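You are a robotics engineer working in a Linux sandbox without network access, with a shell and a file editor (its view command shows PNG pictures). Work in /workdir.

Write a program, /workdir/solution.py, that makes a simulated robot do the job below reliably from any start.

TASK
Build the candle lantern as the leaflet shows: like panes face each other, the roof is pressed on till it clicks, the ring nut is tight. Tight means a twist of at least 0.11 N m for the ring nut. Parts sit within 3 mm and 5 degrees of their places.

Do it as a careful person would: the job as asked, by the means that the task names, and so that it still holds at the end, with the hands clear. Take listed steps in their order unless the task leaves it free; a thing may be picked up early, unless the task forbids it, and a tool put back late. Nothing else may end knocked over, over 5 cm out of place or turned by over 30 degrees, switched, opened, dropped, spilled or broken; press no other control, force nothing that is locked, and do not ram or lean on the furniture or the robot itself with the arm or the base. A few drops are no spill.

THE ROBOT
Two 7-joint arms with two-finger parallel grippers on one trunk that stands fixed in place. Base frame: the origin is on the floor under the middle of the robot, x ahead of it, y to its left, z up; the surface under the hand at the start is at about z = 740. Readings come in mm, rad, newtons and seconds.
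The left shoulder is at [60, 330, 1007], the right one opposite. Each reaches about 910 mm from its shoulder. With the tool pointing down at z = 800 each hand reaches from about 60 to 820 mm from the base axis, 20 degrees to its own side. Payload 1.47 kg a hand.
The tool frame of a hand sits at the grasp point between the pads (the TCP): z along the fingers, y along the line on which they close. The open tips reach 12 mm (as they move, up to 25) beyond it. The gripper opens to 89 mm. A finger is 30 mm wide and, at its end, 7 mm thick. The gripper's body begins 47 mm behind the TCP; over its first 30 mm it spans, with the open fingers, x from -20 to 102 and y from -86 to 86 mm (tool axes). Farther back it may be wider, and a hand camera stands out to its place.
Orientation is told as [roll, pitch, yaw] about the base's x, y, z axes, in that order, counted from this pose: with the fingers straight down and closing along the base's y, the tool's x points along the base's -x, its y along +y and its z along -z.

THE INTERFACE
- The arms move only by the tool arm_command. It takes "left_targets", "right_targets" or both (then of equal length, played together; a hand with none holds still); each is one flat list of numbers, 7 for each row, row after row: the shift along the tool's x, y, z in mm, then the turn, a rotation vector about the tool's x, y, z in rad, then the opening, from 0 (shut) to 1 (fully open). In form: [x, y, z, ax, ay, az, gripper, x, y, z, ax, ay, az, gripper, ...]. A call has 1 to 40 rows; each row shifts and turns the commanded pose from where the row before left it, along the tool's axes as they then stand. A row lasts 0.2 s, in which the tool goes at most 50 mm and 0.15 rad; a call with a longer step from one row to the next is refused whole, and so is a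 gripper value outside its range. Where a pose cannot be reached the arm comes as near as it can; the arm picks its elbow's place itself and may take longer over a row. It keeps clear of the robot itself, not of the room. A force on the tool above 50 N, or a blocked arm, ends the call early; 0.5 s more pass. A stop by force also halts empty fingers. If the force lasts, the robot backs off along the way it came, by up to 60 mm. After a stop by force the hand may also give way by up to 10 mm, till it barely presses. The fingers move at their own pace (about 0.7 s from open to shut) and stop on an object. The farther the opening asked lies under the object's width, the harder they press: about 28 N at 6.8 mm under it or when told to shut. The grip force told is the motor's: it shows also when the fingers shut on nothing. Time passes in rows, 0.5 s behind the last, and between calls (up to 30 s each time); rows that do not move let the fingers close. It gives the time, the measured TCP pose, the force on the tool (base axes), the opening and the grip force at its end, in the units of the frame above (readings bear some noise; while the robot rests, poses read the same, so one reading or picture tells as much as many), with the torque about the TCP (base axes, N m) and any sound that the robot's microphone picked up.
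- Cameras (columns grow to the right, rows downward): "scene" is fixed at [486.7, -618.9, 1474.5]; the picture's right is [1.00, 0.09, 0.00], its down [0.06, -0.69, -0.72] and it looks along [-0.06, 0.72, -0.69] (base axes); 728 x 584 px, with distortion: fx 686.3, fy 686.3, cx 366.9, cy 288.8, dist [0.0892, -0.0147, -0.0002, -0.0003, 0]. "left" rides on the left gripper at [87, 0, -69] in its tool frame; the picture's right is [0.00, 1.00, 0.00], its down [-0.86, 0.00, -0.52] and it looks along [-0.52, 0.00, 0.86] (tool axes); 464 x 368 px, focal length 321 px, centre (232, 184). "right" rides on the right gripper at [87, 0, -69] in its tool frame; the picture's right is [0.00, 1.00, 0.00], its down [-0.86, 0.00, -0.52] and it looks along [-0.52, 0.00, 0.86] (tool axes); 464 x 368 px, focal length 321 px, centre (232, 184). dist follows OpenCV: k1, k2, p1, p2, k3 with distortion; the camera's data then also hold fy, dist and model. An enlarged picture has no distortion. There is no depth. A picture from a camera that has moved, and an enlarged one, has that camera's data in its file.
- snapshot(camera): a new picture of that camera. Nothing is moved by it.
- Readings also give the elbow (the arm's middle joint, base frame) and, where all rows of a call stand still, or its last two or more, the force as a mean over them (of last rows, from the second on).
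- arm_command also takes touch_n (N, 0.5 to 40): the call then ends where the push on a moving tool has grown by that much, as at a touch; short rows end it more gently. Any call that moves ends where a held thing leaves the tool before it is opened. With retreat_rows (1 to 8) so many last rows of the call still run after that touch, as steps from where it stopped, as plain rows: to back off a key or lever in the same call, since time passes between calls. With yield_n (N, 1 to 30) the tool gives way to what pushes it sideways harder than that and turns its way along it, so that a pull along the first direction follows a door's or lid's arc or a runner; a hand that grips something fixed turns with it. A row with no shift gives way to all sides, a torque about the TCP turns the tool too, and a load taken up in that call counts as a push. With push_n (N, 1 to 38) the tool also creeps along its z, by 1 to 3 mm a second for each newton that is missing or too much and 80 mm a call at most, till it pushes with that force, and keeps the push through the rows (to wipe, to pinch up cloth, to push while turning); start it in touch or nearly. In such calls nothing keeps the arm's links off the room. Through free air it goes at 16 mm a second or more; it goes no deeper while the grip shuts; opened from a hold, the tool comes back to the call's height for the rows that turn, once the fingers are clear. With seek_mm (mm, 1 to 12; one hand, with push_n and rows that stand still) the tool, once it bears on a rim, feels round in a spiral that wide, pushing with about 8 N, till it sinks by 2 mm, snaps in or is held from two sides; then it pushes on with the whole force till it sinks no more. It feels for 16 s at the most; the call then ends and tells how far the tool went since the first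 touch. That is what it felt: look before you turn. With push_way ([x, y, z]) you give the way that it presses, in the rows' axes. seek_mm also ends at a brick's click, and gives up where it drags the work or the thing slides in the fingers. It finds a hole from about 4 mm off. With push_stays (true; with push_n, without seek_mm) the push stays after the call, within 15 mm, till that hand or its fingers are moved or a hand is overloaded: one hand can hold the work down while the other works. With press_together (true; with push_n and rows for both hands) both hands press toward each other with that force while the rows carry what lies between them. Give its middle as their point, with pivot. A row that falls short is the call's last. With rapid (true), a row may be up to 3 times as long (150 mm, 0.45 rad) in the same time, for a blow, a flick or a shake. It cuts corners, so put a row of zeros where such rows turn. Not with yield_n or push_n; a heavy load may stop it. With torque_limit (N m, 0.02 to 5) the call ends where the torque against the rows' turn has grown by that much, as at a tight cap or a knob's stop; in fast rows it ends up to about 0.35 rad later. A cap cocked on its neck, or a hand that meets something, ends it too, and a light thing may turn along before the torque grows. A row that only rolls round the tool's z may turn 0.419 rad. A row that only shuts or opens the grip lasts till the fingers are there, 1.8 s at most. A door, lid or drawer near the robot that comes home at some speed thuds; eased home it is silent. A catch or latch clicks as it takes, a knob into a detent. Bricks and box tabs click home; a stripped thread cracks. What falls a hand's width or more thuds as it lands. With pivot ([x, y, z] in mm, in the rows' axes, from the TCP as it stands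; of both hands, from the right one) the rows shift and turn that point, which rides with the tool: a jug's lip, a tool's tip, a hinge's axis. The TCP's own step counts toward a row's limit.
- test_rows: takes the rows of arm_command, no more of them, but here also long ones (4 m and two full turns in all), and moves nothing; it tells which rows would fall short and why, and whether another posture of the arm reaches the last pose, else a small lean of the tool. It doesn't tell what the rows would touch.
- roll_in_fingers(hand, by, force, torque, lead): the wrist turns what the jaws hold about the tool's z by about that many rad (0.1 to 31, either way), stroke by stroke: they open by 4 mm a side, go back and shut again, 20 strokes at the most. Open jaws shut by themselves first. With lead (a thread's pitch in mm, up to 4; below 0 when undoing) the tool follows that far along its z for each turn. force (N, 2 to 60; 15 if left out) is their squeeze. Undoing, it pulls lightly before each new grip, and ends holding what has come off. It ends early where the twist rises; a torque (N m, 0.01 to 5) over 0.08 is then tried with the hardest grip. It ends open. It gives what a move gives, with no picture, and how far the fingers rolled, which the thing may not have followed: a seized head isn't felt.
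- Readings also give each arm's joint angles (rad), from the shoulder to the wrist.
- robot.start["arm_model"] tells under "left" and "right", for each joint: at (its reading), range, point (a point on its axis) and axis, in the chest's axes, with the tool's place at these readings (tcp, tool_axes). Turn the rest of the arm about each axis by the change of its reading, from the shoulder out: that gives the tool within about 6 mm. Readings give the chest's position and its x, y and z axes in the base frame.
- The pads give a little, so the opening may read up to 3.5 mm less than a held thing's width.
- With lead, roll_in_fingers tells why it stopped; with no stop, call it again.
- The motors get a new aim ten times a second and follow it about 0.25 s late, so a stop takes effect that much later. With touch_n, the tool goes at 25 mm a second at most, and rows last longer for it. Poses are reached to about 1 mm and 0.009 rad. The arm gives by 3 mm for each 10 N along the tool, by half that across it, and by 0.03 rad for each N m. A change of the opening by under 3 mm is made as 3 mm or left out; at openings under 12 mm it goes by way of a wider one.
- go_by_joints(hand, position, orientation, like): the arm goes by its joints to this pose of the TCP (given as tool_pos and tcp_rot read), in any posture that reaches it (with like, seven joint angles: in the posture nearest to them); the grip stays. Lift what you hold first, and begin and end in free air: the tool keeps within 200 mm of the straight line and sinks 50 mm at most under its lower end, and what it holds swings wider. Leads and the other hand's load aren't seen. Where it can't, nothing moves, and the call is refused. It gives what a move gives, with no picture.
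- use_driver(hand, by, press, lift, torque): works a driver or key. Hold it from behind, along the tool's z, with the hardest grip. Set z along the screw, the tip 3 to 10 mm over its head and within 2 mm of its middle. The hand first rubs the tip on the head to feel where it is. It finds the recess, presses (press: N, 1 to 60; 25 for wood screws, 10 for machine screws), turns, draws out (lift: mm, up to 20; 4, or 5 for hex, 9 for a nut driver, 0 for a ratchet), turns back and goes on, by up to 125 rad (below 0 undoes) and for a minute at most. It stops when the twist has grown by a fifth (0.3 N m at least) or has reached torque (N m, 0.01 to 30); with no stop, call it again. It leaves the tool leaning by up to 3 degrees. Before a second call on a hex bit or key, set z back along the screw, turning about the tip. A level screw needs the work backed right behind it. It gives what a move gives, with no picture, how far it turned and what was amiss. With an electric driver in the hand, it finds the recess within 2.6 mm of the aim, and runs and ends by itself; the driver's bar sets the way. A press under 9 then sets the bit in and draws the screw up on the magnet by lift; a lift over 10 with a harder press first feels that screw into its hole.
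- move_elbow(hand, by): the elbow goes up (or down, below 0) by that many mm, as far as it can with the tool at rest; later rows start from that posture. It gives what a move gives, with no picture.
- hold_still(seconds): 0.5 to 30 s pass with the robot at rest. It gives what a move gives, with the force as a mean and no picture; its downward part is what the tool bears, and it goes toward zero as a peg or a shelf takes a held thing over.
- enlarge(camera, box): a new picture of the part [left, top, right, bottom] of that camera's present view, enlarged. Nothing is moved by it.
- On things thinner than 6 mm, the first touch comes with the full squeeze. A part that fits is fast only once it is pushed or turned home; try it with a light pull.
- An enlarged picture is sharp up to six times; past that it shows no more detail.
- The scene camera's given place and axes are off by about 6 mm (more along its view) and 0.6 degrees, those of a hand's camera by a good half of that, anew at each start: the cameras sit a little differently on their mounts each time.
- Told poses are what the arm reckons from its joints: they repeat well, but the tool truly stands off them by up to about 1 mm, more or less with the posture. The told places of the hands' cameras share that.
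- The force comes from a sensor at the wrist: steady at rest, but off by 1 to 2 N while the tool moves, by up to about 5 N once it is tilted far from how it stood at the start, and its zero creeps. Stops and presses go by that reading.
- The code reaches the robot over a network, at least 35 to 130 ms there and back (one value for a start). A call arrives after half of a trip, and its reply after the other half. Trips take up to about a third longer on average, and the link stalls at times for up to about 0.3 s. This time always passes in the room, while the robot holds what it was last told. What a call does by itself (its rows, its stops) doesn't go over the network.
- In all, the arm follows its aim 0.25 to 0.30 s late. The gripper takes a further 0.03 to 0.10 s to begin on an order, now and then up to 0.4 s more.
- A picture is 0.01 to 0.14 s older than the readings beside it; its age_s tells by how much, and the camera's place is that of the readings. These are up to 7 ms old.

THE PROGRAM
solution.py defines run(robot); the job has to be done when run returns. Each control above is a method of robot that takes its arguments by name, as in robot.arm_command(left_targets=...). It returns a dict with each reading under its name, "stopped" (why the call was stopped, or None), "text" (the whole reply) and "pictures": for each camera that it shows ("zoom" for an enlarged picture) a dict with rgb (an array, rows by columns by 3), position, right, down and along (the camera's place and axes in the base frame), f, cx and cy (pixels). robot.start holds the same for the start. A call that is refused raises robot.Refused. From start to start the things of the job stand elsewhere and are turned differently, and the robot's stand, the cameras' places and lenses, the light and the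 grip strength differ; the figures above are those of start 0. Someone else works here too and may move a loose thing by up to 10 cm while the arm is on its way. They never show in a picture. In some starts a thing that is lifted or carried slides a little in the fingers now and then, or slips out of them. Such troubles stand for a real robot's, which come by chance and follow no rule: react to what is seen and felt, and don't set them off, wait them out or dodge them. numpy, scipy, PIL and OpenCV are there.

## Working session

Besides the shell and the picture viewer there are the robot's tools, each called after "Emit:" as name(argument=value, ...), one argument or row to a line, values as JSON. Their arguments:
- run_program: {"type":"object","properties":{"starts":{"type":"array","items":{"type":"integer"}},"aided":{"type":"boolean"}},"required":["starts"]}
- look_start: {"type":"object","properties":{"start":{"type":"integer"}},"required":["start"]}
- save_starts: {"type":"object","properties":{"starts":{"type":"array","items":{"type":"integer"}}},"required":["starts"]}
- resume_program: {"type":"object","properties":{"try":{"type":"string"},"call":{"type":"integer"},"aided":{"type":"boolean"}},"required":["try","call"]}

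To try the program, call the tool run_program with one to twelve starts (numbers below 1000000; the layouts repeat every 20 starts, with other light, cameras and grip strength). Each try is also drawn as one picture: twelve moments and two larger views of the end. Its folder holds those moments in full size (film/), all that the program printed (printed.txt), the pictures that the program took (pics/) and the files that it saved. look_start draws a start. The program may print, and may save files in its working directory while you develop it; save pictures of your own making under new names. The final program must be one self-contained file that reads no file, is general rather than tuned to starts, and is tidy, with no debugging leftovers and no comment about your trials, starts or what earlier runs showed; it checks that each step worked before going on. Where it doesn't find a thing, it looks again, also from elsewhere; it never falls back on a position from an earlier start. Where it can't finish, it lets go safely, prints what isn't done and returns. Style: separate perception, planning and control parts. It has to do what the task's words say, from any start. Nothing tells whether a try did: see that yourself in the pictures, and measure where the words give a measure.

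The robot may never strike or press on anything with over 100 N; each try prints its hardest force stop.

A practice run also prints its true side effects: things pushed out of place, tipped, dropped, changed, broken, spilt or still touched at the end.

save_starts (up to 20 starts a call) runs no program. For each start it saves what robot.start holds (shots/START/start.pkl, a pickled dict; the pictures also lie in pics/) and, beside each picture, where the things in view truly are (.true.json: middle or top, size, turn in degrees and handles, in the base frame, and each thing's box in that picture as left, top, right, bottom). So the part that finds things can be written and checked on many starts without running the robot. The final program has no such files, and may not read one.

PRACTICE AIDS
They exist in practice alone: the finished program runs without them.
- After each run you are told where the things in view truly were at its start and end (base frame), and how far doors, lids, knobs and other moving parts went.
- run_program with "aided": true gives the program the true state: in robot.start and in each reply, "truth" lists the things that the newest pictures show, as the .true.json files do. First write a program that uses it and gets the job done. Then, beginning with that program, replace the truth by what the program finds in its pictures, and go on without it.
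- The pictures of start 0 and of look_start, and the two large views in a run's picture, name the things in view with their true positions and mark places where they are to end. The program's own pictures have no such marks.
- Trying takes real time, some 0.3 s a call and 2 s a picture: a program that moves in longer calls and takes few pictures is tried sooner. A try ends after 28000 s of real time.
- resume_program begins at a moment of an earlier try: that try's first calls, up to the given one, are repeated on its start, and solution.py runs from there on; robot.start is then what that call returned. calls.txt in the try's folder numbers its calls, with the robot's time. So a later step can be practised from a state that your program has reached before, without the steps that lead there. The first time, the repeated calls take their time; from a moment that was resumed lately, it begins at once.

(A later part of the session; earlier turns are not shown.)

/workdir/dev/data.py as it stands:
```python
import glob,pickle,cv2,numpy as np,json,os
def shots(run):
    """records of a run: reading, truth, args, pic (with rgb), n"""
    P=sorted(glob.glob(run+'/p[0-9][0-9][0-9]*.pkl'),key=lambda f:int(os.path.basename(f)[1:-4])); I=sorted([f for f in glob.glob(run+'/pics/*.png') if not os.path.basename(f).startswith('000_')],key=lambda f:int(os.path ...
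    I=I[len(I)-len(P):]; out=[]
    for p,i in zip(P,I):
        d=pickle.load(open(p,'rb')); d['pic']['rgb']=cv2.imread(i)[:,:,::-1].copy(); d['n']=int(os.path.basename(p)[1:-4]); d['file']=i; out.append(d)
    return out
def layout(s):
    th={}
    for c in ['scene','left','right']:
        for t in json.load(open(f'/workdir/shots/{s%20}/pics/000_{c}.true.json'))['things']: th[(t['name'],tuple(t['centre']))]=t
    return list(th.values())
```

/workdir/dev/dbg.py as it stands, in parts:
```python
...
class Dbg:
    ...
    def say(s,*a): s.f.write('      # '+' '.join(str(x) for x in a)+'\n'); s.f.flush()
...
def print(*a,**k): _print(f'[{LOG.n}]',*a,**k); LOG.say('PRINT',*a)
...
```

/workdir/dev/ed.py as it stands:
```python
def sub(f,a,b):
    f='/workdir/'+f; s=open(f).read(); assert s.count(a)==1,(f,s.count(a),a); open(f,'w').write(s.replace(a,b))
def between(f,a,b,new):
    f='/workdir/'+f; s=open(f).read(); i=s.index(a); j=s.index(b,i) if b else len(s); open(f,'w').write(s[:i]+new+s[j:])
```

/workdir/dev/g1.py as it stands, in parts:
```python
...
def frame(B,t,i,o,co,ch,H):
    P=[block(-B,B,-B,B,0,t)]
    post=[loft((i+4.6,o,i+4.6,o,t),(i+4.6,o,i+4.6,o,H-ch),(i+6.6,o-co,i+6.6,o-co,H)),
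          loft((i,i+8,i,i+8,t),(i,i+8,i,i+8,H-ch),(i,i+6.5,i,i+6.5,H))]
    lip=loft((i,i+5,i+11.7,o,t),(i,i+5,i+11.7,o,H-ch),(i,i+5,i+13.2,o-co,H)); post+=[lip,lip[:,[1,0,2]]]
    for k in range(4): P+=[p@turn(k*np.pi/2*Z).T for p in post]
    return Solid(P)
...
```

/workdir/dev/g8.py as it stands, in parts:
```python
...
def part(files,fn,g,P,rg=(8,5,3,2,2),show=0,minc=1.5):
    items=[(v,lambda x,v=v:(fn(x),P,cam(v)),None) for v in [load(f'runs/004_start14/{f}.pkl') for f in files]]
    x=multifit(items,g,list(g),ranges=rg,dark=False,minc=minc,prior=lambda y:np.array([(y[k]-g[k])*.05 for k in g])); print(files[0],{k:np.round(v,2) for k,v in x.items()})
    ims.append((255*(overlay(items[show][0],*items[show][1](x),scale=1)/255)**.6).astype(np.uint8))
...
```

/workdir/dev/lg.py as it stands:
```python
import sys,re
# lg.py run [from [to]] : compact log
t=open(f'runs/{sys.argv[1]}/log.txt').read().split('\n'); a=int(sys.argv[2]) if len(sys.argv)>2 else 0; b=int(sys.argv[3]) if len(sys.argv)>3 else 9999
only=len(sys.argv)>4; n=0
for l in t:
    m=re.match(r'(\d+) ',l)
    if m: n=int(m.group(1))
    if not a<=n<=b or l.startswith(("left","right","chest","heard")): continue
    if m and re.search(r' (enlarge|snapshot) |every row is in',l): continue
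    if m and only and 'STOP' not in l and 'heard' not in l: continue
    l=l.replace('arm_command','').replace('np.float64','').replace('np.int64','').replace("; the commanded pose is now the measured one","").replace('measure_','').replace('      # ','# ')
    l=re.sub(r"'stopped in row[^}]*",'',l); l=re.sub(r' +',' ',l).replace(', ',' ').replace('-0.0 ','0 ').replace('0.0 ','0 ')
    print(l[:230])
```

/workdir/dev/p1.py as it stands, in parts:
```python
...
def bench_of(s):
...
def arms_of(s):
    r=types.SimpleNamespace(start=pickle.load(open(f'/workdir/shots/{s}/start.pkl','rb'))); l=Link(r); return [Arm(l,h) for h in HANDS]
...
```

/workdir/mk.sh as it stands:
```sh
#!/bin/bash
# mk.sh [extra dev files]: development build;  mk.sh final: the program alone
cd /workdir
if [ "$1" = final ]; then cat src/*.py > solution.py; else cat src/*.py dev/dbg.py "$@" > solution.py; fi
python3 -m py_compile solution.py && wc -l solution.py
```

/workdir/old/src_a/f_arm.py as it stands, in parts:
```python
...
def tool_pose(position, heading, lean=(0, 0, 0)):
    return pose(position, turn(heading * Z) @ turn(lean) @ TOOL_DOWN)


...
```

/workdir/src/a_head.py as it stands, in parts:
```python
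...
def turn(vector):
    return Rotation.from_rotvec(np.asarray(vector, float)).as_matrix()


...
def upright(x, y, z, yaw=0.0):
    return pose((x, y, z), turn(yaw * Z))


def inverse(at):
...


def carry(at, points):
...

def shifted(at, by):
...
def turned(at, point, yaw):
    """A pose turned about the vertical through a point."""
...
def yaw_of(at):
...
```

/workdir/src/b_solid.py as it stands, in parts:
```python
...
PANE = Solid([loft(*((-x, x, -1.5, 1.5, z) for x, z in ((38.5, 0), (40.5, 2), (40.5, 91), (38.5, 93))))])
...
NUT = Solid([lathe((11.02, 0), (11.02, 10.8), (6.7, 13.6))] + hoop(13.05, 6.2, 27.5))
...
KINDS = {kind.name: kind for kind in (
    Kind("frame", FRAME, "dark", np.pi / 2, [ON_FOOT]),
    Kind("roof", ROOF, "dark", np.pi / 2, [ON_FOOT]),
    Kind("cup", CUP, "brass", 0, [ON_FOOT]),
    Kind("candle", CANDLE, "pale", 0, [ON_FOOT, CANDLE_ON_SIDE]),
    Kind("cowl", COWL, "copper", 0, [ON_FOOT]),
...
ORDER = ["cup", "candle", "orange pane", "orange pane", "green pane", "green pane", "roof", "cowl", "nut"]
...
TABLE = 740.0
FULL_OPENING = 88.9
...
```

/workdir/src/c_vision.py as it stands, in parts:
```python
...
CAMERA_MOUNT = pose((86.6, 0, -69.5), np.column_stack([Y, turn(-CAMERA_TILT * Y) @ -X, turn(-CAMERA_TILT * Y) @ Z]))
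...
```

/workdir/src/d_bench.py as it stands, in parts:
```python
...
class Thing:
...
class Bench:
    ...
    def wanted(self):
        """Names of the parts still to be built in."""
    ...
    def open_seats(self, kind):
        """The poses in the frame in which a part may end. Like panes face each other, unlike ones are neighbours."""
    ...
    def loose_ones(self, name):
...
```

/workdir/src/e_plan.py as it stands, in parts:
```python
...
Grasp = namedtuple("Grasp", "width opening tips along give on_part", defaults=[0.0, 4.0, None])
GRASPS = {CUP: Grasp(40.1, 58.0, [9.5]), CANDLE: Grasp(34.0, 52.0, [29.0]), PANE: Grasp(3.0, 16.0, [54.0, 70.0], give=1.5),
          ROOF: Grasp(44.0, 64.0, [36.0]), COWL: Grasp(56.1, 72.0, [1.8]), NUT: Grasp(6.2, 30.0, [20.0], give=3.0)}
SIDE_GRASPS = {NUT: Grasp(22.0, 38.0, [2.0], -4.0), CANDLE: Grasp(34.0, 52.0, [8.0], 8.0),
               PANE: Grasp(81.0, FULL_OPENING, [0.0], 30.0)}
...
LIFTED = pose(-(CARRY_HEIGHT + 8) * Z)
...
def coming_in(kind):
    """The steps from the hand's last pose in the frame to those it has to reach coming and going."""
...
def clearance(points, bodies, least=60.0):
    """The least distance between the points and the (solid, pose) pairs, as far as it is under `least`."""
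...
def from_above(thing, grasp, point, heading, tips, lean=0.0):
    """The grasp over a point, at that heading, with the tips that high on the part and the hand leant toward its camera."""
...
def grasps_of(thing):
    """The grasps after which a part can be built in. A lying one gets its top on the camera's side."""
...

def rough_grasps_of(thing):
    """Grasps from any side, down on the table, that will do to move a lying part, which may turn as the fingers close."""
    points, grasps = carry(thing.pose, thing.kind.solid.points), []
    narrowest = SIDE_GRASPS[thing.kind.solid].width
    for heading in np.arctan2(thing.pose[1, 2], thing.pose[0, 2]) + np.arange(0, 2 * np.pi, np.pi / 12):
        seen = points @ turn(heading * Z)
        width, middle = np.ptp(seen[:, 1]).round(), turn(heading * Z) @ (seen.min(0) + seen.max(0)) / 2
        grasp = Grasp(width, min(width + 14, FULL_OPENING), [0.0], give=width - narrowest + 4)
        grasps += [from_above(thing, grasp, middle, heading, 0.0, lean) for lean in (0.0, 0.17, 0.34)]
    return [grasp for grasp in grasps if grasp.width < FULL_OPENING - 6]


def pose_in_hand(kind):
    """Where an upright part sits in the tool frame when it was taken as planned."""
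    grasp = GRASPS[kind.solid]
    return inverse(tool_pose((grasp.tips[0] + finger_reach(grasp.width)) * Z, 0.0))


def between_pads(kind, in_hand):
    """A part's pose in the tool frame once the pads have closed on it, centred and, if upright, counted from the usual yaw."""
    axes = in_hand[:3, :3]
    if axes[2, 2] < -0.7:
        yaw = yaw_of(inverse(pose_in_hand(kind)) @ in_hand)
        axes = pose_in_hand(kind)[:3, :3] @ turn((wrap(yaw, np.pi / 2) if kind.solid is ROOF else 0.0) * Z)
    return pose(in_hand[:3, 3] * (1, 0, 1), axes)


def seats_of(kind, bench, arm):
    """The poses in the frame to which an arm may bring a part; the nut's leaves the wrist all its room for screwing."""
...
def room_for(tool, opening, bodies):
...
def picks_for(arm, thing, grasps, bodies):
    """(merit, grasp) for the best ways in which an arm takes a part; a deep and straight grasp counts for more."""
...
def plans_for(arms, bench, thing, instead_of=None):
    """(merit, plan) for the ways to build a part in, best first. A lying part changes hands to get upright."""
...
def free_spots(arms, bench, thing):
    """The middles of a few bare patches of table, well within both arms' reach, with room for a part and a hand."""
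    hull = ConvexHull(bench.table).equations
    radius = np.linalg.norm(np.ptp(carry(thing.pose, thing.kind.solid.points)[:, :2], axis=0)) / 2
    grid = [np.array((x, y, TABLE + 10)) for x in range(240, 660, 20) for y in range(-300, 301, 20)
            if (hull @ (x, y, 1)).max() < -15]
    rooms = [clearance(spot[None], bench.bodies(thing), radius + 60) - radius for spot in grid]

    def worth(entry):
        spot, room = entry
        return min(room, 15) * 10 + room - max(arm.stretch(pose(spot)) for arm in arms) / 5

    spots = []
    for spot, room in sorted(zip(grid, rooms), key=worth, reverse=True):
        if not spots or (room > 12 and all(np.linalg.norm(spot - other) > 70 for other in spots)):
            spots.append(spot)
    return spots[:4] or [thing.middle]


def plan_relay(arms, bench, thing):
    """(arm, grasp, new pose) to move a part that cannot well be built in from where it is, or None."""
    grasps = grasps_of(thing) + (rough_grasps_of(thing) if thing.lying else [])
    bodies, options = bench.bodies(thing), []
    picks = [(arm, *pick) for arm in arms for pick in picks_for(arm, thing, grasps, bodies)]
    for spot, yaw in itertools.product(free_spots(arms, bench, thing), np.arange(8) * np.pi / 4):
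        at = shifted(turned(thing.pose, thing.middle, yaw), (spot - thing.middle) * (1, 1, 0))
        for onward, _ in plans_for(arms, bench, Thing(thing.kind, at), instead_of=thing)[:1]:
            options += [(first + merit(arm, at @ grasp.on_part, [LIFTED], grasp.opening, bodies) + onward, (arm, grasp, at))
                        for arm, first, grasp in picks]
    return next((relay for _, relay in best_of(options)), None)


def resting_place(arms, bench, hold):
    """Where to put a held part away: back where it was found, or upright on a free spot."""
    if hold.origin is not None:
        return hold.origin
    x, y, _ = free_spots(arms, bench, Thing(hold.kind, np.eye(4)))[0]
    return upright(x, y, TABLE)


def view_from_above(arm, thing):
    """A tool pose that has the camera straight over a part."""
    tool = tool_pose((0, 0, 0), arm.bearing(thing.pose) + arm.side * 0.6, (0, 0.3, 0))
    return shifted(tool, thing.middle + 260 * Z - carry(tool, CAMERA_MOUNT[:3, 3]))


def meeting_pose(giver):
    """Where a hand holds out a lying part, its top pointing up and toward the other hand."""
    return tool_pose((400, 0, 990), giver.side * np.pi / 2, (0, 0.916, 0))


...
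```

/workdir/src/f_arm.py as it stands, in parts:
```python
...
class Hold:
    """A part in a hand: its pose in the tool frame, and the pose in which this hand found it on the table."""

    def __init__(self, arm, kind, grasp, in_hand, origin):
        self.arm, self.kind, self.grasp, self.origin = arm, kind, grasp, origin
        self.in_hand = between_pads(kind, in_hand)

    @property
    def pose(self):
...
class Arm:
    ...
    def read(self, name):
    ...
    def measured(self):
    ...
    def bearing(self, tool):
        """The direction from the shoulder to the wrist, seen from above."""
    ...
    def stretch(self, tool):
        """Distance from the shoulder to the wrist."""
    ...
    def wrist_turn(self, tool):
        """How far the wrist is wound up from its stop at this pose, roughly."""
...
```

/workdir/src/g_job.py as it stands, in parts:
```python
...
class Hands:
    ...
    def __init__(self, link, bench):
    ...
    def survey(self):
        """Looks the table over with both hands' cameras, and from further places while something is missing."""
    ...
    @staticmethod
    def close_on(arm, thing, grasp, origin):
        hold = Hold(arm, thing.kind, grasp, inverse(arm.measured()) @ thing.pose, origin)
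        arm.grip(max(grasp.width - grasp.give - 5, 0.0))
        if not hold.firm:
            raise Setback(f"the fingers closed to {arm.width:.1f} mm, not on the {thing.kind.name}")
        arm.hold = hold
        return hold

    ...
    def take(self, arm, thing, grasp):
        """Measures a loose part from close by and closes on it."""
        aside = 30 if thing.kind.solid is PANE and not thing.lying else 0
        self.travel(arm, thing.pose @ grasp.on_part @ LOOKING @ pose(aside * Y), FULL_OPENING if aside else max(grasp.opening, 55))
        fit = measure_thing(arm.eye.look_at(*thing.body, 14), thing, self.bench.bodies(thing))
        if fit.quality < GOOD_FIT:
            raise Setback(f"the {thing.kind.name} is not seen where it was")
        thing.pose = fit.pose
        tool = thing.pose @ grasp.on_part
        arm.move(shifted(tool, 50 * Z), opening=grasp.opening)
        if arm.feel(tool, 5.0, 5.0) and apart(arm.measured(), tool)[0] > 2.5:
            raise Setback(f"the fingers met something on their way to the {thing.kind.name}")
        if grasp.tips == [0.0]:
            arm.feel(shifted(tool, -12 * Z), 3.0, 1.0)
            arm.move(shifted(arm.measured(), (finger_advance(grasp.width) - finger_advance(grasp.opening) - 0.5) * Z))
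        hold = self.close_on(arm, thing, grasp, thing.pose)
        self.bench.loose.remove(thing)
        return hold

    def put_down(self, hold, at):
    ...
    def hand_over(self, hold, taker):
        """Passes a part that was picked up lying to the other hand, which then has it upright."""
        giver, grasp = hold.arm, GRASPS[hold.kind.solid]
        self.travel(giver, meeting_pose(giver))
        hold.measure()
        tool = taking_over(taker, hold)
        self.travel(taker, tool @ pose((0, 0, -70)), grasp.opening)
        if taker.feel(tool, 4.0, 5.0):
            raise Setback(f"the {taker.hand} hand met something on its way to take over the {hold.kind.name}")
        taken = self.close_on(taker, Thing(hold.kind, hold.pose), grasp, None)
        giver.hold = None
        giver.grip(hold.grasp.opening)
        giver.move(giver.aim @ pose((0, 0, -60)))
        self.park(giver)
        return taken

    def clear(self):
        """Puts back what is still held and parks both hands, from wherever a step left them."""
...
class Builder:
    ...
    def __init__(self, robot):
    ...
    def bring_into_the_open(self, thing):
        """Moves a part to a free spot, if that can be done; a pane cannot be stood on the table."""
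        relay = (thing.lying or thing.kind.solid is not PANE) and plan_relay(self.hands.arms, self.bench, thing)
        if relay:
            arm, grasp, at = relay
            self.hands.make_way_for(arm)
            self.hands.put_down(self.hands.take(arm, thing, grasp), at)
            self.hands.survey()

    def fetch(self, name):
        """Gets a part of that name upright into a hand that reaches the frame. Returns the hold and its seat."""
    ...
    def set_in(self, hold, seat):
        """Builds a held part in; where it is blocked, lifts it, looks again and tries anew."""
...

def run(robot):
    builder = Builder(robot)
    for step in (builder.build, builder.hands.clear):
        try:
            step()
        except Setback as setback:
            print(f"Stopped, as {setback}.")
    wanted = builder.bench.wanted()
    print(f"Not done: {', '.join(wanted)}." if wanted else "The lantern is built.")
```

```bash
cd /workdir && cat > /tmp/e.py <<'EOF'
exec(open('/workdir/dev/ed.py').read())
between('src/e_plan.py','def rough_grasps_of(','def pose_in_hand(','''def rough_grasps_of(thing):
    """Grasps from any side, leant for room or reach, that will do to move a part. A lying one may turn in them."""
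    solid, leans = thing.kind.solid, (0.0, 0.17, 0.34)
    if not thing.lying:
        headings = yaw_of(thing.pose) + np.arange(0, 2 * np.pi, np.pi if solid is NUT else np.pi / 12)
        return [from_above(thing, GRASPS[solid], thing.middle, heading, GRASPS[solid].tips[0], lean)
                for heading in headings for lean in leans]
    points, grasps = carry(thing.pose, solid.points), []
    for heading in np.arctan2(thing.pose[1, 2], thing.pose[0, 2]) + np.arange(0, 2 * np.pi, np.pi / 12):
        seen = points @ turn(heading * Z)
        width, middle = np.ptp(seen[:, 1]).round(), turn(heading * Z) @ (seen.min(0) + seen.max(0)) / 2
        grasp = Grasp(width, min(width + 14, FULL_OPENING), [0.0], give=width - SIDE_GRASPS[solid].width + 4)
        grasps += [from_above(thing, grasp, middle, heading, 0.0, lean) for lean in leans]
    return [grasp for grasp in grasps if grasp.width < FULL_OPENING - 6]


''')
sub('src/e_plan.py','if axes[2, 2] < -0.7:','if axes[2, 2] < -0.99:')
sub('src/e_plan.py','''    grasps = grasps_of(thing) + (rough_grasps_of(thing) if thing.lying else [])
    bodies, options = bench.bodies(thing), []
''','''    grasps, bodies, options = grasps_of(thing) + rough_grasps_of(thing), bench.bodies(thing), []
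''')
sub('src/e_plan.py','''    x, y, _ = free_spots(arms, bench, Thing(hold.kind, np.eye(4)))[0]
    return upright(x, y, TABLE)
''','''    spot = free_spots(arms, bench, Thing(hold.kind, np.eye(4)))[0]
    return upright(spot[0], spot[1], TABLE, hold.arm.bearing(pose(spot)) + hold.arm.side * 1.2)
''')
between('src/e_plan.py','def view_from_above(','def meeting_pose(','''def view_from_above(arm, thing):
    """A tool pose that has the camera straight over a part; for a far part the hand turns so as to spare the arm."""
    tools = [tool_pose((0, 0, 0), arm.bearing(thing.pose) + arm.side * wound, (0, 0.3, 0)) for wound in (0.6, 1.6, 2.6)]
    views = [shifted(tool, thing.middle + 260 * Z - carry(tool, CAMERA_MOUNT[:3, 3])) for tool in tools]
    return min(views, key=lambda view: max(arm.stretch(view), 660))


''')
sub('src/f_arm.py','''    def __init__(self, arm, kind, grasp, in_hand, origin):
        self.arm, self.kind, self.grasp, self.origin = arm, kind, grasp, origin
        self.in_hand = between_pads(kind, in_hand)
''','''    def __init__(self, arm, kind, grasp, in_hand):
        self.arm, self.kind, self.grasp = arm, kind, grasp
        self.in_hand = between_pads(kind, in_hand)
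        self.origin = None
''')
sub('src/g_job.py','''    def close_on(arm, thing, grasp, origin):
        hold = Hold(arm, thing.kind, grasp, inverse(arm.measured()) @ thing.pose, origin)''','''    def close_on(arm, thing, grasp):
        hold = Hold(arm, thing.kind, grasp, inverse(arm.measured()) @ thing.pose)''')
sub('src/g_job.py','''        hold = self.close_on(arm, thing, grasp, thing.pose)
''','''        hold = self.close_on(arm, thing, grasp)
        hold.origin = hold.pose
''')
sub('src/g_job.py','Thing(hold.kind, hold.pose), grasp, None)','Thing(hold.kind, hold.pose), grasp)')
sub('src/g_job.py','''            self.hands.put_down(self.hands.take(arm, thing, grasp), at)
''','''            hold = self.hands.take(arm, thing, grasp)
            self.hands.put_down(hold, at @ grasp.on_part @ hold.in_hand)
''')
between('src/g_job.py','        self.hands.survey()\n        setbacks = []','def run(robot)','''        setbacks, surveyed = [], False
        while self.bench.wanted():
            try:
                if not surveyed:
                    self.hands.clear()
                    self.hands.survey()
                    surveyed = True
                self.set_in(*self.fetch(self.bench.wanted()[0]))
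            except Setback as setback:
                setbacks.append(len(self.bench.built))
                if setbacks.count(setbacks[-1]) == self.SETBACKS:
                    raise
                print(f"Looking again, as {setback}.")
                surveyed = False


''')
EOF
python3 /tmp/e.py && ./mk.sh && cat > dev/p2.py <<'EOF'
# offline: each part moved by up to 10 cm; is there a plan or a relay?
exec(open('/workdir/dev/p1.py').read().split("if __name__")[0])
import sys
rng=np.random.default_rng(1); from collections import Counter; C=Counter()
for s in range(20):
    b=bench_of(s); arms=arms_of(s)
    for name in ORDER:
        th=b.loose_ones(name)
        if not th: b.built.append((KINDS[name],np.eye(4))); continue
        t=th[0]; home=t.pose.copy()
        if t.kind.solid is not PANE:
          for k in range(6):
            a=rng.uniform(0,6.28); t.pose=shifted(turned(home,carry(home,t.kind.solid.middle),rng.uniform(-.5,.5)),rng.uniform(50,100)*np.array([np.cos(a),np.sin(a),0]))
            if clearance(carry(t.pose,t.kind.solid.points),b.bodies(t))<8: continue
            P=plans_for(arms,b,t)
            if P and P[0][1].room>=5: C[name,'direct']+=1; continue
            r=plan_relay(arms,b,t)
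            if r is None: C[name,'NONE']+=1; print(s,name,t.middle.round(),'none',bool(P)); continue
            a,gr,at=r; room=room_for(t.pose@gr.on_part,gr.opening,b.bodies(t)); room2=room_for(at@gr.on_part,gr.opening,b.bodies(t)); on=plans_for(arms,b,Thing(t.kind,at),instead_of=t)[0][1].room
            ok=min(room,room2)>1 and on>=5; C[name,'relay' if ok else 'TIGHT']+=1
            if not ok: print(s,name,t.middle.round(),f'direct {P[0][1].room if P else -1:.0f} pick {room:.0f} put {room2:.0f} onward {on:.0f}')
        t.pose=home; P=sorted((e for t in th for e in plans_for(arms,b,t)),key=lambda e:-e[0])
        b.loose.remove(P[0][1].thing if P else t); b.built.append((t.kind,P[0][1].seat if P else seats_of(t.kind,b,arms[0])[0]))
print(sorted(C.items()))
EOF
time python3 dev/p2.py
```

```text
1898 solution.py
12 roof [700. -42. 768.] none False
12 roof [685. -10. 768.] none False
[(('candle', 'direct'), 92), (('candle', 'relay'), 1), (('cowl', 'direct'), 90), (('cowl', 'relay'), 4), (('cup', 'direct'), 83), (('cup', 'relay'), 2), (('nut', 'direct'), 95), (('nut', 'relay'), 11), (('roof', 'NONE'), 2), (('roof', 'direct'), 87), (('roof', 'relay'), 4)]
real	0m45.999s
user	0m46.061s
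sys	0m0.052s
```

```bash
cd /workdir && cat > /tmp/t.py <<'EOF'
exec(open('/workdir/dev/p1.py').read().split("if __name__")[0])
b=bench_of(12); arms=arms_of(12); t=b.loose_ones('roof')[0]; t.pose=upright(700,-42,TABLE,.3)
print(b.leaflet)
G=rough_grasps_of(t)
for a in arms:
    S=[(round(a.stretch(t.pose@g.on_part@LIFTED)),round(a.wrist_turn(t.pose@g.on_part),2),round((t.pose@g.on_part)[2,0],2)) for g in G]; print(a.hand,sorted(S)[:5])
    P=picks_for(a,t,G,b.bodies(t)); print([(round(m),) for m,g in P])
print(free_spots(arms,b,t)); print(plan_relay(arms,b,t))
EOF
python3 /tmp/t.py
```

```text
None
left [(629, np.float64(0.05), np.float64(-0.33)), (633, np.float64(-0.26), np.float64(-0.33)), (637, np.float64(0.35), np.float64(-0.33)), (648, np.float64(5.73), np.float64(-0.33)), (655, np.float64(0.65), np.float64(-0.33))]
[(25,), (25,), (25,)]
right [(594, np.float64(0.14), np.float64(-0.33)), (595, np.float64(-0.16), np.float64(-0.33)), (605, np.float64(0.45), np.float64(-0.33)), (606, np.float64(5.82), np.float64(-0.33)), (626, np.float64(0.74), np.float64(-0.33))]
[(31,), (30,), (28,)]
[array([400., 100., 750.]), array([400., 180., 750.]), array([ 640., -140.,  750.]), array([640., -60., 750.])]
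(<__main__.Arm object at 0x7f73389fe490>, Grasp(width=44.0, opening=64.0, tips=[36.0], along=0.0, give=4.0, on_part=array([[-9.52001780e-01,  2.58819045e-01,  1.63417600e-01,
        -5.87420213e-01],
       [ 2.55088108e-01,  9.65925826e-01, -4.37876140e-02,
         1.57398772e-01],
       [-1.69182349e-01,  0.00000000e+00, -9.85584767e-01,
         6.18388085e+01],
       [ 0.00000000e+00,  0.00000000e+00,  0.00000000e+00,
         1.00000000e+00]])), array([[ 9.55336489e-01, -2.95520207e-01,  0.00000000e+00,
         4.00000000e+02],
       [ 2.95520207e-01,  9.55336489e-01,  0.00000000e+00,
         1.00000000e+02],
       [ 0.00000000e+00,  0.00000000e+00,  1.00000000e+00,
         7.40000000e+02],
       [ 0.00000000e+00,  0.00000000e+00,  0.00000000e+00,
         1.00000000e+00]]))
```

```bash
cd /workdir && cat > /tmp/t.py <<'EOF'
exec(open('/workdir/dev/p1.py').read().split("if __name__")[0])
b=bench_of(12); arms=arms_of(12)
for name in ORDER[:6]:
    th=b.loose_ones(name); P=sorted((e for t in th for e in plans_for(arms,b,t)),key=lambda e:-e[0]); b.loose.remove(P[0][1].thing); b.built.append((P[0][1].thing.kind,P[0][1].seat))
t=b.loose_ones('roof')[0]
for yaw in (0,.3,.6,.9,1.2):
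    t.pose=upright(700,-42,TABLE,yaw); G=grasps_of(t)+rough_grasps_of(t)
    print([[(round(m),round(a.stretch(t.pose@g.on_part@LIFTED))) for m,g in picks_for(a,t,G,b.bodies(t))] for a in arms],[s[:2].tolist() for s in free_spots(arms,b,t)],plan_relay(arms,b,t) is not None)
for a in arms: print([(round(max(a.stretch(b.frame.pose@s@inverse(pose_in_hand(t.kind))@c) for c in coming_in(t.kind))),round(a.wrist_turn(b.frame.pose@s@inverse(pose_in_hand(t.kind))),1)) for s in b.open_seats(t.kind)])
EOF
python3 /tmp/t.py; grep -n "def layout" -A12 dev/data.py | head -20
```

```text
[[(25, 652), (25, 635), (25, 704)], [(32, 666), (31, 672), (30, 683)]] [[400.0, 100.0], [400.0, 180.0], [460.0, 60.0], [400.0, 260.0]] True
[[(25, 655), (25, 637), (25, 705)], [(31, 671), (30, 681), (28, 695)]] [[400.0, 100.0], [400.0, 180.0], [400.0, 260.0], [640.0, -140.0]] True
[[(25, 658), (25, 639), (25, 706)], [(32, 670), (30, 679), (28, 692)]] [[640.0, -140.0], [400.0, 100.0], [400.0, 180.0], [400.0, 260.0]] True
[[(25, 641), (25, 662), (25, 707)], [(32, 669), (31, 678), (29, 690)]] [[640.0, -140.0]] False
[[(25, 644), (25, 703), (25, 631)], [(32, 668), (31, 676), (29, 688)]] [[400.0, 100.0], [400.0, 180.0], [400.0, 260.0], [640.0, -140.0]] True
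[(647, np.float64(4.9)), (647, np.float64(0.2)), (647, np.float64(1.8)), (647, np.float64(3.4))]
[(786, np.float64(2.3)), (786, np.float64(0.8)), (786, np.float64(5.5)), (786, np.float64(3.9))]
9:def layout(s):
10-    th={}
11-    for c in ['scene','left','right']:
12-        for t in json.load(open(f'/workdir/shots/{s%20}/pics/000_{c}.true.json'))['things']: th[(t['name'],tuple(t['centre']))]=t
13-    return list(th.values())
```

```bash
cd /workdir && python3 - <<'EOF'
exec(open('/workdir/dev/ed.py').read())
sub('src/e_plan.py','''    radius = np.linalg.norm(np.ptp(carry(thing.pose, thing.kind.solid.points)[:, :2], axis=0)) / 2
''','''    radius = np.linalg.norm((carry(thing.pose, thing.kind.solid.points) - thing.middle)[:, :2], axis=1).max()
''')
sub('src/e_plan.py','''room - max(arm.stretch(pose(spot)) for arm in arms) / 5''','''room - max(arm.stretch(tool_pose(spot, 0.0)) for arm in arms) / 5''')
EOF
sed -i 's/range(6)/range(14)/' dev/p2.py; time python3 dev/p2.py; python3 dev/p1.py | grep "\[\|RELAY\|NONE" | sed 's/.* \(.[0-9]>[0-9]:[0-9]*\/[0-9]* \[\)/\1/' | cut -c1-200
```

```text
9 cup [439. 385. 754.] direct 0 pick 0 put 22 onward 23
[(('candle', 'direct'), 203), (('candle', 'relay'), 1), (('cowl', 'direct'), 197), (('cowl', 'relay'), 24), (('cup', 'TIGHT'), 1), (('cup', 'direct'), 188), (('cup', 'relay'), 5), (('nut', 'direct'), 215), (('nut', 'relay'), 41), (('roof', 'direct'), 205), (('roof', 'relay'), 14)]
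l2>1:0/60 [left w45.0 lean -0.33 room 25 to [311. 118.]]
12 l3>2:26/22 l1>2:55/39 l3>2:8/41 l3>2:8/45 l3>0:8/60 l0>0:3/41^ RELAY l1>2:44/60 r1>5:60/60
l4>1:0/60 [right w45.0 lean 0.00 room 16 to [ 337. -141.]]
l2>1:0/60 [left w45.0 lean -0.33 room 19 to [340.   6.]]
r1>5:0/60 [left w43.0 lean -0.00 room 15 to [321. 163.]]
l1>1:0/60 [right w34.0 lean -0.33 room 28 to [259.   9.]]
real	2m28.329s
user	2m28.431s
sys	0m0.072s
```

```bash
cd /workdir && cat > dev/e33.py <<'EOF'
# every upright part is first moved with a leant grasp
_moved=set(); _fetch=Builder.fetch; _picks=picks_for; LEAN=[None]
def picks_for(arm,thing,grasps,bodies):
    if LEAN[0] and _sys._getframe(1).f_code.co_name=='plan_relay': grasps=[g for g in grasps if abs(abs((thing.pose@g.on_part)[2,0])-np.sin(LEAN[0]))<.02]
    return _picks(arm,thing,grasps,bodies)
def _forced(b,name):
    if name in('cup','candle','roof','cowl') and name not in _moved:
        _moved.add(name); LEAN[0]=.34; LOG.say('FORCED',name)
        try: b.bring_into_the_open(b.bench.loose_ones(name)[0])
        finally: LEAN[0]=None
    return _fetch(b,name)
Builder.fetch=_forced
EOF
./mk.sh dev/e33.py
```

```text
1910 solution.py
```

Emit:
run_program(
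  starts=[72,63],
  aided=true,
)

```text
start 72: the program ran to its end; ended at 764 s after 438 calls; force stops 0; side effects: none; picture: runs/037_start72/film.png
truly, at the start (base frame, mm): lantern frame middle [626.0, 151.0, 794.0], turned -94.0 degrees; votive cup middle [694.0, 304.0, 754.0], turned 153.0 degrees; votive candle middle [403.0, 310.0, 767.0], turned -60.0 degrees; orange glass pane middle [574.0, 388.0, 792.0], turned 0.0 degrees; green glass pane middle [574.0, 284.0, 792.0], turned 0.0 degrees; orange glass pane middle [574.0, 336.0, 792.0], turned 0.0 degrees; green glass pane middle [574.0, 232.0, 792.0], turned 0.0 degrees; copper cowl middle [403.0, -65.0, 746.0], turned 15.0 degrees; lantern roof middle [693.0, -106.0, 778.0], turned 24.0 degrees; ring nut middle [491.0, -83.0, 748.0], turned -99.0 degrees
truly, at the end (base frame, mm): lantern frame middle [625.0, 150.0, 794.0], turned -96.0 degrees; orange glass pane middle [580.0, 154.0, 798.0], turned -96.0 degrees; copper cowl middle [625.0, 150.0, 902.0], turned 54.0 degrees; lantern roof middle [625.0, 150.0, 878.0], turned 84.0 degrees; ring nut middle [625.0, 150.0, 930.0], turned -95.0 degrees
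[432] The ring nut is tightened to 0.22 N m.
[438] The lantern is built.

start 63: the program ran to its end; ended at 1046 s after 626 calls; force stops 0; side effects: none; picture: runs/037_start63/film.png
truly, at the start (base frame, mm): lantern frame middle [574.0, -32.0, 794.0], turned 168.0 degrees; votive cup middle [610.0, 171.0, 754.0], turned 102.0 degrees; votive candle middle [395.0, -165.0, 767.0], turned -73.0 degrees; orange glass pane middle [524.0, 238.0, 792.0], turned 0.0 degrees; green glass pane middle [524.0, 134.0, 792.0], turned 0.0 degrees; orange glass pane middle [524.0, 186.0, 792.0], turned 0.0 degrees; green glass pane middle [524.0, 82.0, 792.0], turned 0.0 degrees; copper cowl middle [487.0, -214.0, 746.0], turned 100.0 degrees; lantern roof middle [404.0, -10.0, 778.0], turned 112.0 degrees; ring nut middle [498.0, -322.0, 748.0], turned -113.0 degrees; leaflet middle [809.0, 47.0, 873.0], turned -74.0 degrees
truly, at the end (base frame, mm): lantern frame middle [576.0, -31.0, 794.0], turned 164.0 degrees; orange glass pane middle [532.0, -19.0, 798.0], turned 74.0 degrees; green glass pane middle [589.0, 12.0, 798.0], turned -16.0 degrees; green glass pane middle [564.0, -75.0, 798.0], turned -16.0 degrees; copper cowl middle [577.0, -31.0, 902.0], turned 19.0 degrees; lantern roof middle [576.0, -31.0, 878.0], turned 74.0 degrees; ring nut middle [576.0, -31.0, 930.0], turned -105.0 degrees
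[33] Looking again, as the fingers met something on their way to the cup.
[221] Looking again, as the part slipped out of the fingers.
[248] Looking again, as the part slipped out of the fingers.
[380] Looking again, as the part slipped out of the fingers.
[408] Looking again, as the part slipped out of the fingers.
[487] Looking again, as the part slipped out of the fingers.
[620] The ring nut is tightened to 0.24 N m.
[626] The lantern is built.
```

```bash
cd /workdir && for s in 72 63; do echo == $s; python3 dev/lg.py 037_start$s 0 700 | grep "FORCED\|PRINT\|SURVEY\|=====\|HELD [^og]\|STEP tight" | sed "s/^ *# //; s/True True//" | cut -c1-135; done
```

```text
== 72
SURVEY [622. 152. 794.] True False [('cup' 687 303 754) ('candle' 401 309 767) ('roof' 694 -106 768) ('cowl' 403 -65 746) ('nut_' 491 -
FORCED cup
SURVEY [622. 152. 794.] True False [('cup' 397 120 754) ('candle' 401 308 767) ('roof' 694 -106 768) ('cowl' 403 -66 746) ('nut_' 491 -
===== cup cpu 5
HELD cup est d[-0.6 0.1 0. ] r[-0. -0.1 -0. ] | true d[-0.1 0.1 0.6] tilt 0 yaw -11
HELD cup est d[-0.5 0. -0.1] r[-0. 0.3 -0. ] | true d[-0.3 -0.7 -0.5] tilt 0 yaw -11
FORCED candle
SURVEY [625. 152. 793.]  [('candle' 400 120 768) ('roof' 693 -107 768) ('cowl' 402 -65 746) ('nut_' 491 -82 748) ('green pane' 572 231 
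===== candle cpu 14
HELD candle est d[-0.2 0.1 -0.6] r[-0. -0.6 0. ] | true d[-0.9 0.1 0.2] tilt 0 yaw -45
HELD candle est d[-0.1 0. -0.8] r[-0. -0.9 0. ] | true d[-1. -0.4 -0. ] tilt 1 yaw -45
===== orange pane cpu 15
===== orange pane cpu 15
===== green pane cpu 15
===== green pane cpu 15
FORCED roof
SURVEY [623. 151. 793.]  [('roof' 398 239 768) ('cowl' 403 -65 746) ('nut_' 491 -84 748)]
===== roof cpu 18
HELD roof est d[-0.7 -0. 0.1] r[ 0. 0.4 -0. ] | true d[ -0.4 -0.5 -10.2] tilt 0 yaw -0
FORCED cowl
SURVEY [624. 150. 793.]  [('cowl' 359 160 746) ('nut_' 491 -84 748)]
===== cowl cpu 22
HELD cowl est d[-0.8 0. -0.4] r[ 0. 0.3 -0. ] | true d[ 0.1 -0.6 -1.1] tilt 0 yaw -30
===== nut cpu 23
HELD nut est d[-0.1 0. -1.3] r[-0. 0.7 -0. ] | true d[-0.2 0.2 -1. ] tilt 52 yaw -0
HELD nut est d[-0.6 -0. -0.1] r[ 0. -0.4 0. ] | true d[-1.2 -0.2 -1.1] tilt 0 yaw -0
STEP tighten 0.22
HELD nut est d[-0.9 0. -1.6] r[-0. -0.7 -0. ] | true d[-1.2 -0.3 -1.3] tilt 0 yaw -0
PRINT The ring nut is tightened to 0.22 N m.
PRINT The lantern is built.
== 63
SURVEY [576. -32. 794.]  [('cup' 609 172 754) ('candle' 395 -166 767) ('roof' 403 -9 768) ('cowl' 486 -214 746) ('nut_' 497 -323 748) (
FORCED cup
PRINT Looking again as the fingers met something on their way to the cup.
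SURVEY [576. -32. 794.]  [('cup' 609 172 754) ('candle' 394 -165 767) ('roof' 403 -9 768) ('cowl' 485 -214 746) ('nut_' 496 -322 748) (
===== cup cpu 6
SURVEY [576. -32. 794.]  [('cup' 459 -121 754) ('candle' 394 -165 767) ('roof' 403 -8 768) ('cowl' 485 -213 746) ('nut_' 497 -323 748) 
HELD cup est d[1. 0. 0.4] r[-0. -0.3 -0. ] | true d[ 1.5 -0.2 0.7] tilt 0 yaw -3
HELD cup est d[1.2 0. 0.2] r[-0. 0.2 -0. ] | true d[ 1.5 0.5 -0.1] tilt 0 yaw -3
FORCED candle
SURVEY [575. -33. 793.]  [('candle' 400 -160 768) ('roof' 403 -9 768) ('cowl' 485 -214 746) ('nut_' 497 -323 748) ('green pane' 524 83 
===== candle cpu 14
HELD candle est d[-0.3 -0. -0.3] r[ 0. -0.1 0. ] | true d[-0.4 0.4 0.2] tilt 0 yaw -29
HELD candle est d[-0.1 0. 0.6] r[-0. -0.5 -0. ] | true d[-0.4 0.5 1. ] tilt 0 yaw -32
===== orange pane cpu 15
===== orange pane cpu 15
===== green pane cpu 15
===== green pane cpu 16
PRINT Looking again as the part slipped out of the fingers.
SURVEY [574. -32. 793.]  [('roof' 403 -9 768) ('cowl' 485 -214 746) ('nut_' 497 -322 748) ('green pane' 524 83 792)]
===== green pane cpu 17
PRINT Looking again as the part slipped out of the fingers.
SURVEY [574. -32. 793.]  [('roof' 403 -9 768) ('cowl' 486 -214 746) ('nut_' 497 -322 748) ('green pane' 524 84 792)]
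===== green pane cpu 19
FORCED roof
SURVEY [575. -31. 794.]  [('roof' 379 -79 768) ('cowl' 485 -214 746) ('nut_' 497 -323 748)]
===== roof cpu 21
HELD roof est d[-0.2 -0. -0.2] r[ 0. 0.2 -0.1] | true d[ 0.3 0.4 -10.5] tilt 0 yaw -0
FORCED cowl
SURVEY [575. -32. 794.]  [('cowl' 339 -79 746) ('nut_' 496 -322 748)]
===== cowl cpu 25
PRINT Looking again as the part slipped out of the fingers.
SURVEY [575. -32. 794.]  [('cowl' 462 -79 746) ('nut_' 496 -323 748)]
===== cowl cpu 27
PRINT Looking again as the part slipped out of the fingers.
SURVEY [575. -32. 794.]  [('cowl' 464 -75 746) ('nut_' 496 -322 748)]
===== cowl cpu 31
SURVEY [575. -32. 794.]  [('cowl' 339 -80 746) ('nut_' 496 -322 748)]
HELD cowl est d[-0.4 -0. -0.1] r[0. 0.2 0. ] | true d[-0.4 0.2 0.4] tilt 0 yaw 32
===== nut cpu 35
PRINT Looking again as the part slipped out of the fingers.
SURVEY [575. -32. 794.]  [('nut_' 521 -328 747)]
===== nut cpu 37
HELD nut est d[ 0. -0.3 -0.1] r[ 0. -0.4 -0. ] | true d[ 0.8 -0.6 -1.1] tilt 52 yaw 5
HELD nut est d[-0.6 -0. -0.7] r[ 0. -0.5 -0. ] | true d[-0.9 -0. -1. ] tilt 1 yaw -0
STEP tighten 0.24
HELD nut est d[-1.3 0. -3.3] r[-0. -1. -0.] | true d[-1.9 0.1 -2.5] tilt 0 yaw 1
PRINT The ring nut is tightened to 0.24 N m.
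PRINT The lantern is built.
```

```bash
cd /workdir && python3 dev/lg.py 037_start63 27 66 | grep -v "snapshot\|test_rows" | cut -c1-175 | sed -n '1,12p;28,44p'; python3 dev/lg.py 037_start63 374 384 | cut -c1-200
```

```text
# SURVEY [576. -32. 794.] True True [('cup' 609 172 754) ('candle' 395 -166 767) ('roof' 403 -9 768) ('cowl' 486 -214 746) ('nut_' 497 -323 748) ('green pane' 523 83 792) ('gr
# FORCED cup
28 34.9 go_by_joints Rx0 [339.3 -460.1 1019.8] [0.005 0.251 -0.7] F[0.4 -0.4 -0.1] T[0.07 0.06 0.01] w88.4/0.1 q[-0.1 -0.3 0 -2.8]
29 37.7 go_by_joints Lx0 [580.2 172.9 887.8] [0.003 -0.342 0.0] F[-0.2 0.1 0.1] T[0 0 0.01] w88.8/0 q[-0.3 0.6 -0.4 -2.5]
30 39.0 Lx3 [579.9 171.9 854.1] [0.003 -0.342 0.002] F[-0.3 0.4 0.2] T[-0.05 -0.01 -0.01] w57.6/0.1 q[-0.2 0.5 -0.6 -2.4]
# fit thing brass q0.82 n102 d[-1.1 0.49 0.36] r[ 0. -0. -0.] at[608.36 171.37 740.36] yaw-0.0
# fit thing brass q0.82 n102 d[-0.35 -0.35 0.42] r[ 0. -0. -0.] at[608.27 171.38 740.42] yaw-0.0
32 40.4 Lx2 [606.5 172.3 828.9] [0.003 -0.34 0.002] F[-0.1 0.2 0.1] T[-0.03 0.02 0.0] w57.6/0 q[-0.2 0.5 -0.7 -2.3]
33 42.7 {'touch_n': 5.0} Lx10 [607.3 172.2 797.9] [0.003 -0.34 0.002] F[-0.2 0.3 0.2] T[-0.03 0 -0.01] w57.6/0 q[-0.1 0.4 -0.8 -2.2] STOP stopped in row 8 (left hand): touch
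# PRINT Looking again as the fingers met something on their way to the cup.
34 44.5 Lx2 [606.6 171.1 798.6] [0.003 -0.34 0.0] F[-0.2 0 1.6] T[-0.01 0.05 0.0] w57.6/0 q[-0.1 0.4 -0.8 -2.2]
35 45.6 Rx2 [339.6 -460.5 1019.8] [0.002 0.251 -0.698] F[0.3 -0.5 0.0] T[0.07 0.05 0.0] w88.4/0.1 q[-0.1 -0.3 0 -2.8]
# ===== cup cpu 6
53 71.8 go_by_joints Rx0 [339.8 -460 1019.9] [0.002 0.251 -0.698] F[0.5 -0.4 0.0] T[0.07 0.07 0.0] w88.8/0.1 q[-0.1 -0.3 0 -2.8]
# PLAN cup left>left wound 3.2/1.9 room 3/55
57 79.4 go_by_joints Lx0 [608.2 171.9 878.6] [0.002 0 2.88] F[0.1 0.2 0.0] T[-0.03 0.04 0.0] w88.8/0 q[0.3 0 0 0.0]
58 80.5 Lx2 [608.8 172.3 853.1] [0.002 0 2.88] F[0.2 -0.1 0.2] T[0.01 0.04 0.0] w58.0/0 q[0.3 0 0 0.0]
# fit thing brass q0.82 n172 d[-0.26 0.25 -2.48] r[-0. 0. -0.] at[609.1 171.07 737.52] yaw-0.0
# fit thing brass q0.81 n172 d[ 0.57 -1.07 -2.47] r[-0. 0. -0.] at[609.11 171.07 737.53] yaw-0.0
60 81.7 Lx2 [608.8 171.6 819.9] [0.002 -0.002 2.88] F[0.3 0.1 0.4] T[-0.01 0.05 -0.01] w58.0/0 q[0.3 0 0 0.0]
61 84.4 {'touch_n': 5.0} Lx10 [609.2 170.8 770.3] [0.002 -0.002 2.88] F[0.1 -0.4 0.1] T[0.07 0.02 0.0] w58.0/0 q[0.3 0 0 0.0]
62 85.6 Lx2 [609.2 170.7 770.5] [0 0 2.878] F[-0.1 0.2 0.5] T[-0.02 0 0.0] w40.0/23.4 q[0.3 0 0 0.0]
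63 87.6 Lx6 [608.8 171.3 905.5] [0.002 -0.002 2.88] F[0.1 -0.1 -0.5] T[0.01 0.03 0.0] w40.0/23.0 q[0.3 0 0 0.0]
64 89.6 go_by_joints Lx0 [460 -119.9 904.8] [0 0.004 1.312] F[0.3 0 -0.4] T[0.01 0.05 0.0] w40.0/23.3 q[0.8 0 0 -1.0]
65 91.1 Lx4 [460.2 -119.9 818.1] [0 0.002 1.312] F[0.2 -0.2 -0.4] T[0.03 0.05 0.0] w40.0/23.0 q[0.8 0 0 -1.0]
66 93.7 {'touch_n': 5.0} Lx10 [460.1 -120 779.5] [0 0.002 1.312] F[0.1 0.1 -0.3] T[-0.02 0.02 0.01] w40.0/23.1 q[0.8 0 0 -1.0]
374 552.0 Rx3 [338.8 -79.2 843.4] [-0.002 -0.002 -0.522] F[0.6 0.5 -0.2] T[-0.05 0.09 0.0] w72.0/0 q[0.9 -0.1 0 -1.9]
# fit thing copper q0.97 n195 d[-0.12 -0.07 0.08] r[0. 0. 0.] at[340.78 -79.32 740.08] yaw0.0
# fit thing copper q0.97 n195 d[ 1.74 -0.36 0.08] r[0. 0. 0.] at[340.78 -79.32 740.08] yaw0.0
376 553.2 Rx2 [340.9 -79.2 813.4] [0 -0.002 -0.522] F[0.6 0.5 -0.3] T[-0.05 0.09 -0.01] w72.0/0.1 q[0.8 -0.1 0 -1.9]
377 555.9 {'touch_n': 5.0} Rx10 [340.5 -79.4 762.8] [-0.002 -0.002 -0.522] F[0.6 0.3 -0.2] T[-0.03 0.1 0.0] w72.0/0.1 q[0.8 -0.1 0 -1.9]
378 557.7 Rx2 [340.7 -79.2 763.2] [-0.002 -0.002 -0.522] F[0.5 0.5 -0.2] T[-0.06 0.1 0.0] w55.5/27.6 q[0.8 -0.1 0 -1.9]
379 560.1 Rx7 [340.4 -79.9 939.9] [-0.002 -0.002 -0.522] F[0.8 0.2 -0.7] T[-0.01 0.11 0.01] w55.5/28.1 q[0.8 -0.1 0 -1.9]
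380 561.7 go_by_joints Rx0 [469.4 -67.2 968.4] [0.01 -0.023 -1.243] F[3.9 1.1 0.1] T[-0.14 0.44 -0.01] w44.8/0.1 q[0.7 -0.1 0 -1.3] STOP stopped (right hand): the held thing left the tool {'heard': 't
# PRINT Looking again as the part slipped out of the fingers.
381 563.6 Lx2 [340.3 460.4 1020.1] [-0.004 0.25 0.7] F[0.1 0.3 -0.5] T[-0.08 0.04 0.01] w88.8/0.1 q[-0.1 -0.3 0 -2.8]
382 564.6 Rx2 [465.8 -69.3 966.1] [0.004 -0.02 -1.241] F[0.4 0.6 -0.4] T[-0.08 0.06 0.0] w48.0/0.1 q[0.7 -0.1 0 -1.3]
383 565.9 Rx2 [465.8 -69.3 966.1] [0.004 -0.02 -1.241] F[0.5 0.5 -0.3] T[-0.05 0.09 0.0] w62.8/0 q[0.7 -0.1 0 -1.3]
384 567.4 Rx4 [465.6 -68.6 1016.2] [0.004 -0.02 -1.241] F[0.8 0.5 -0.5] T[-0.06 0.11 -0.01] w62.8/0.1 q[0.7 -0.1 0 -1.3]
```

```bash
cd /workdir && ./mk.sh && rm -rf runs/00* runs/01* runs/030* runs/031* runs/032* ; df -h . | tail -1
```

```text
1898 solution.py
/dev/vda        252G  2.3G   79G   3% /
```

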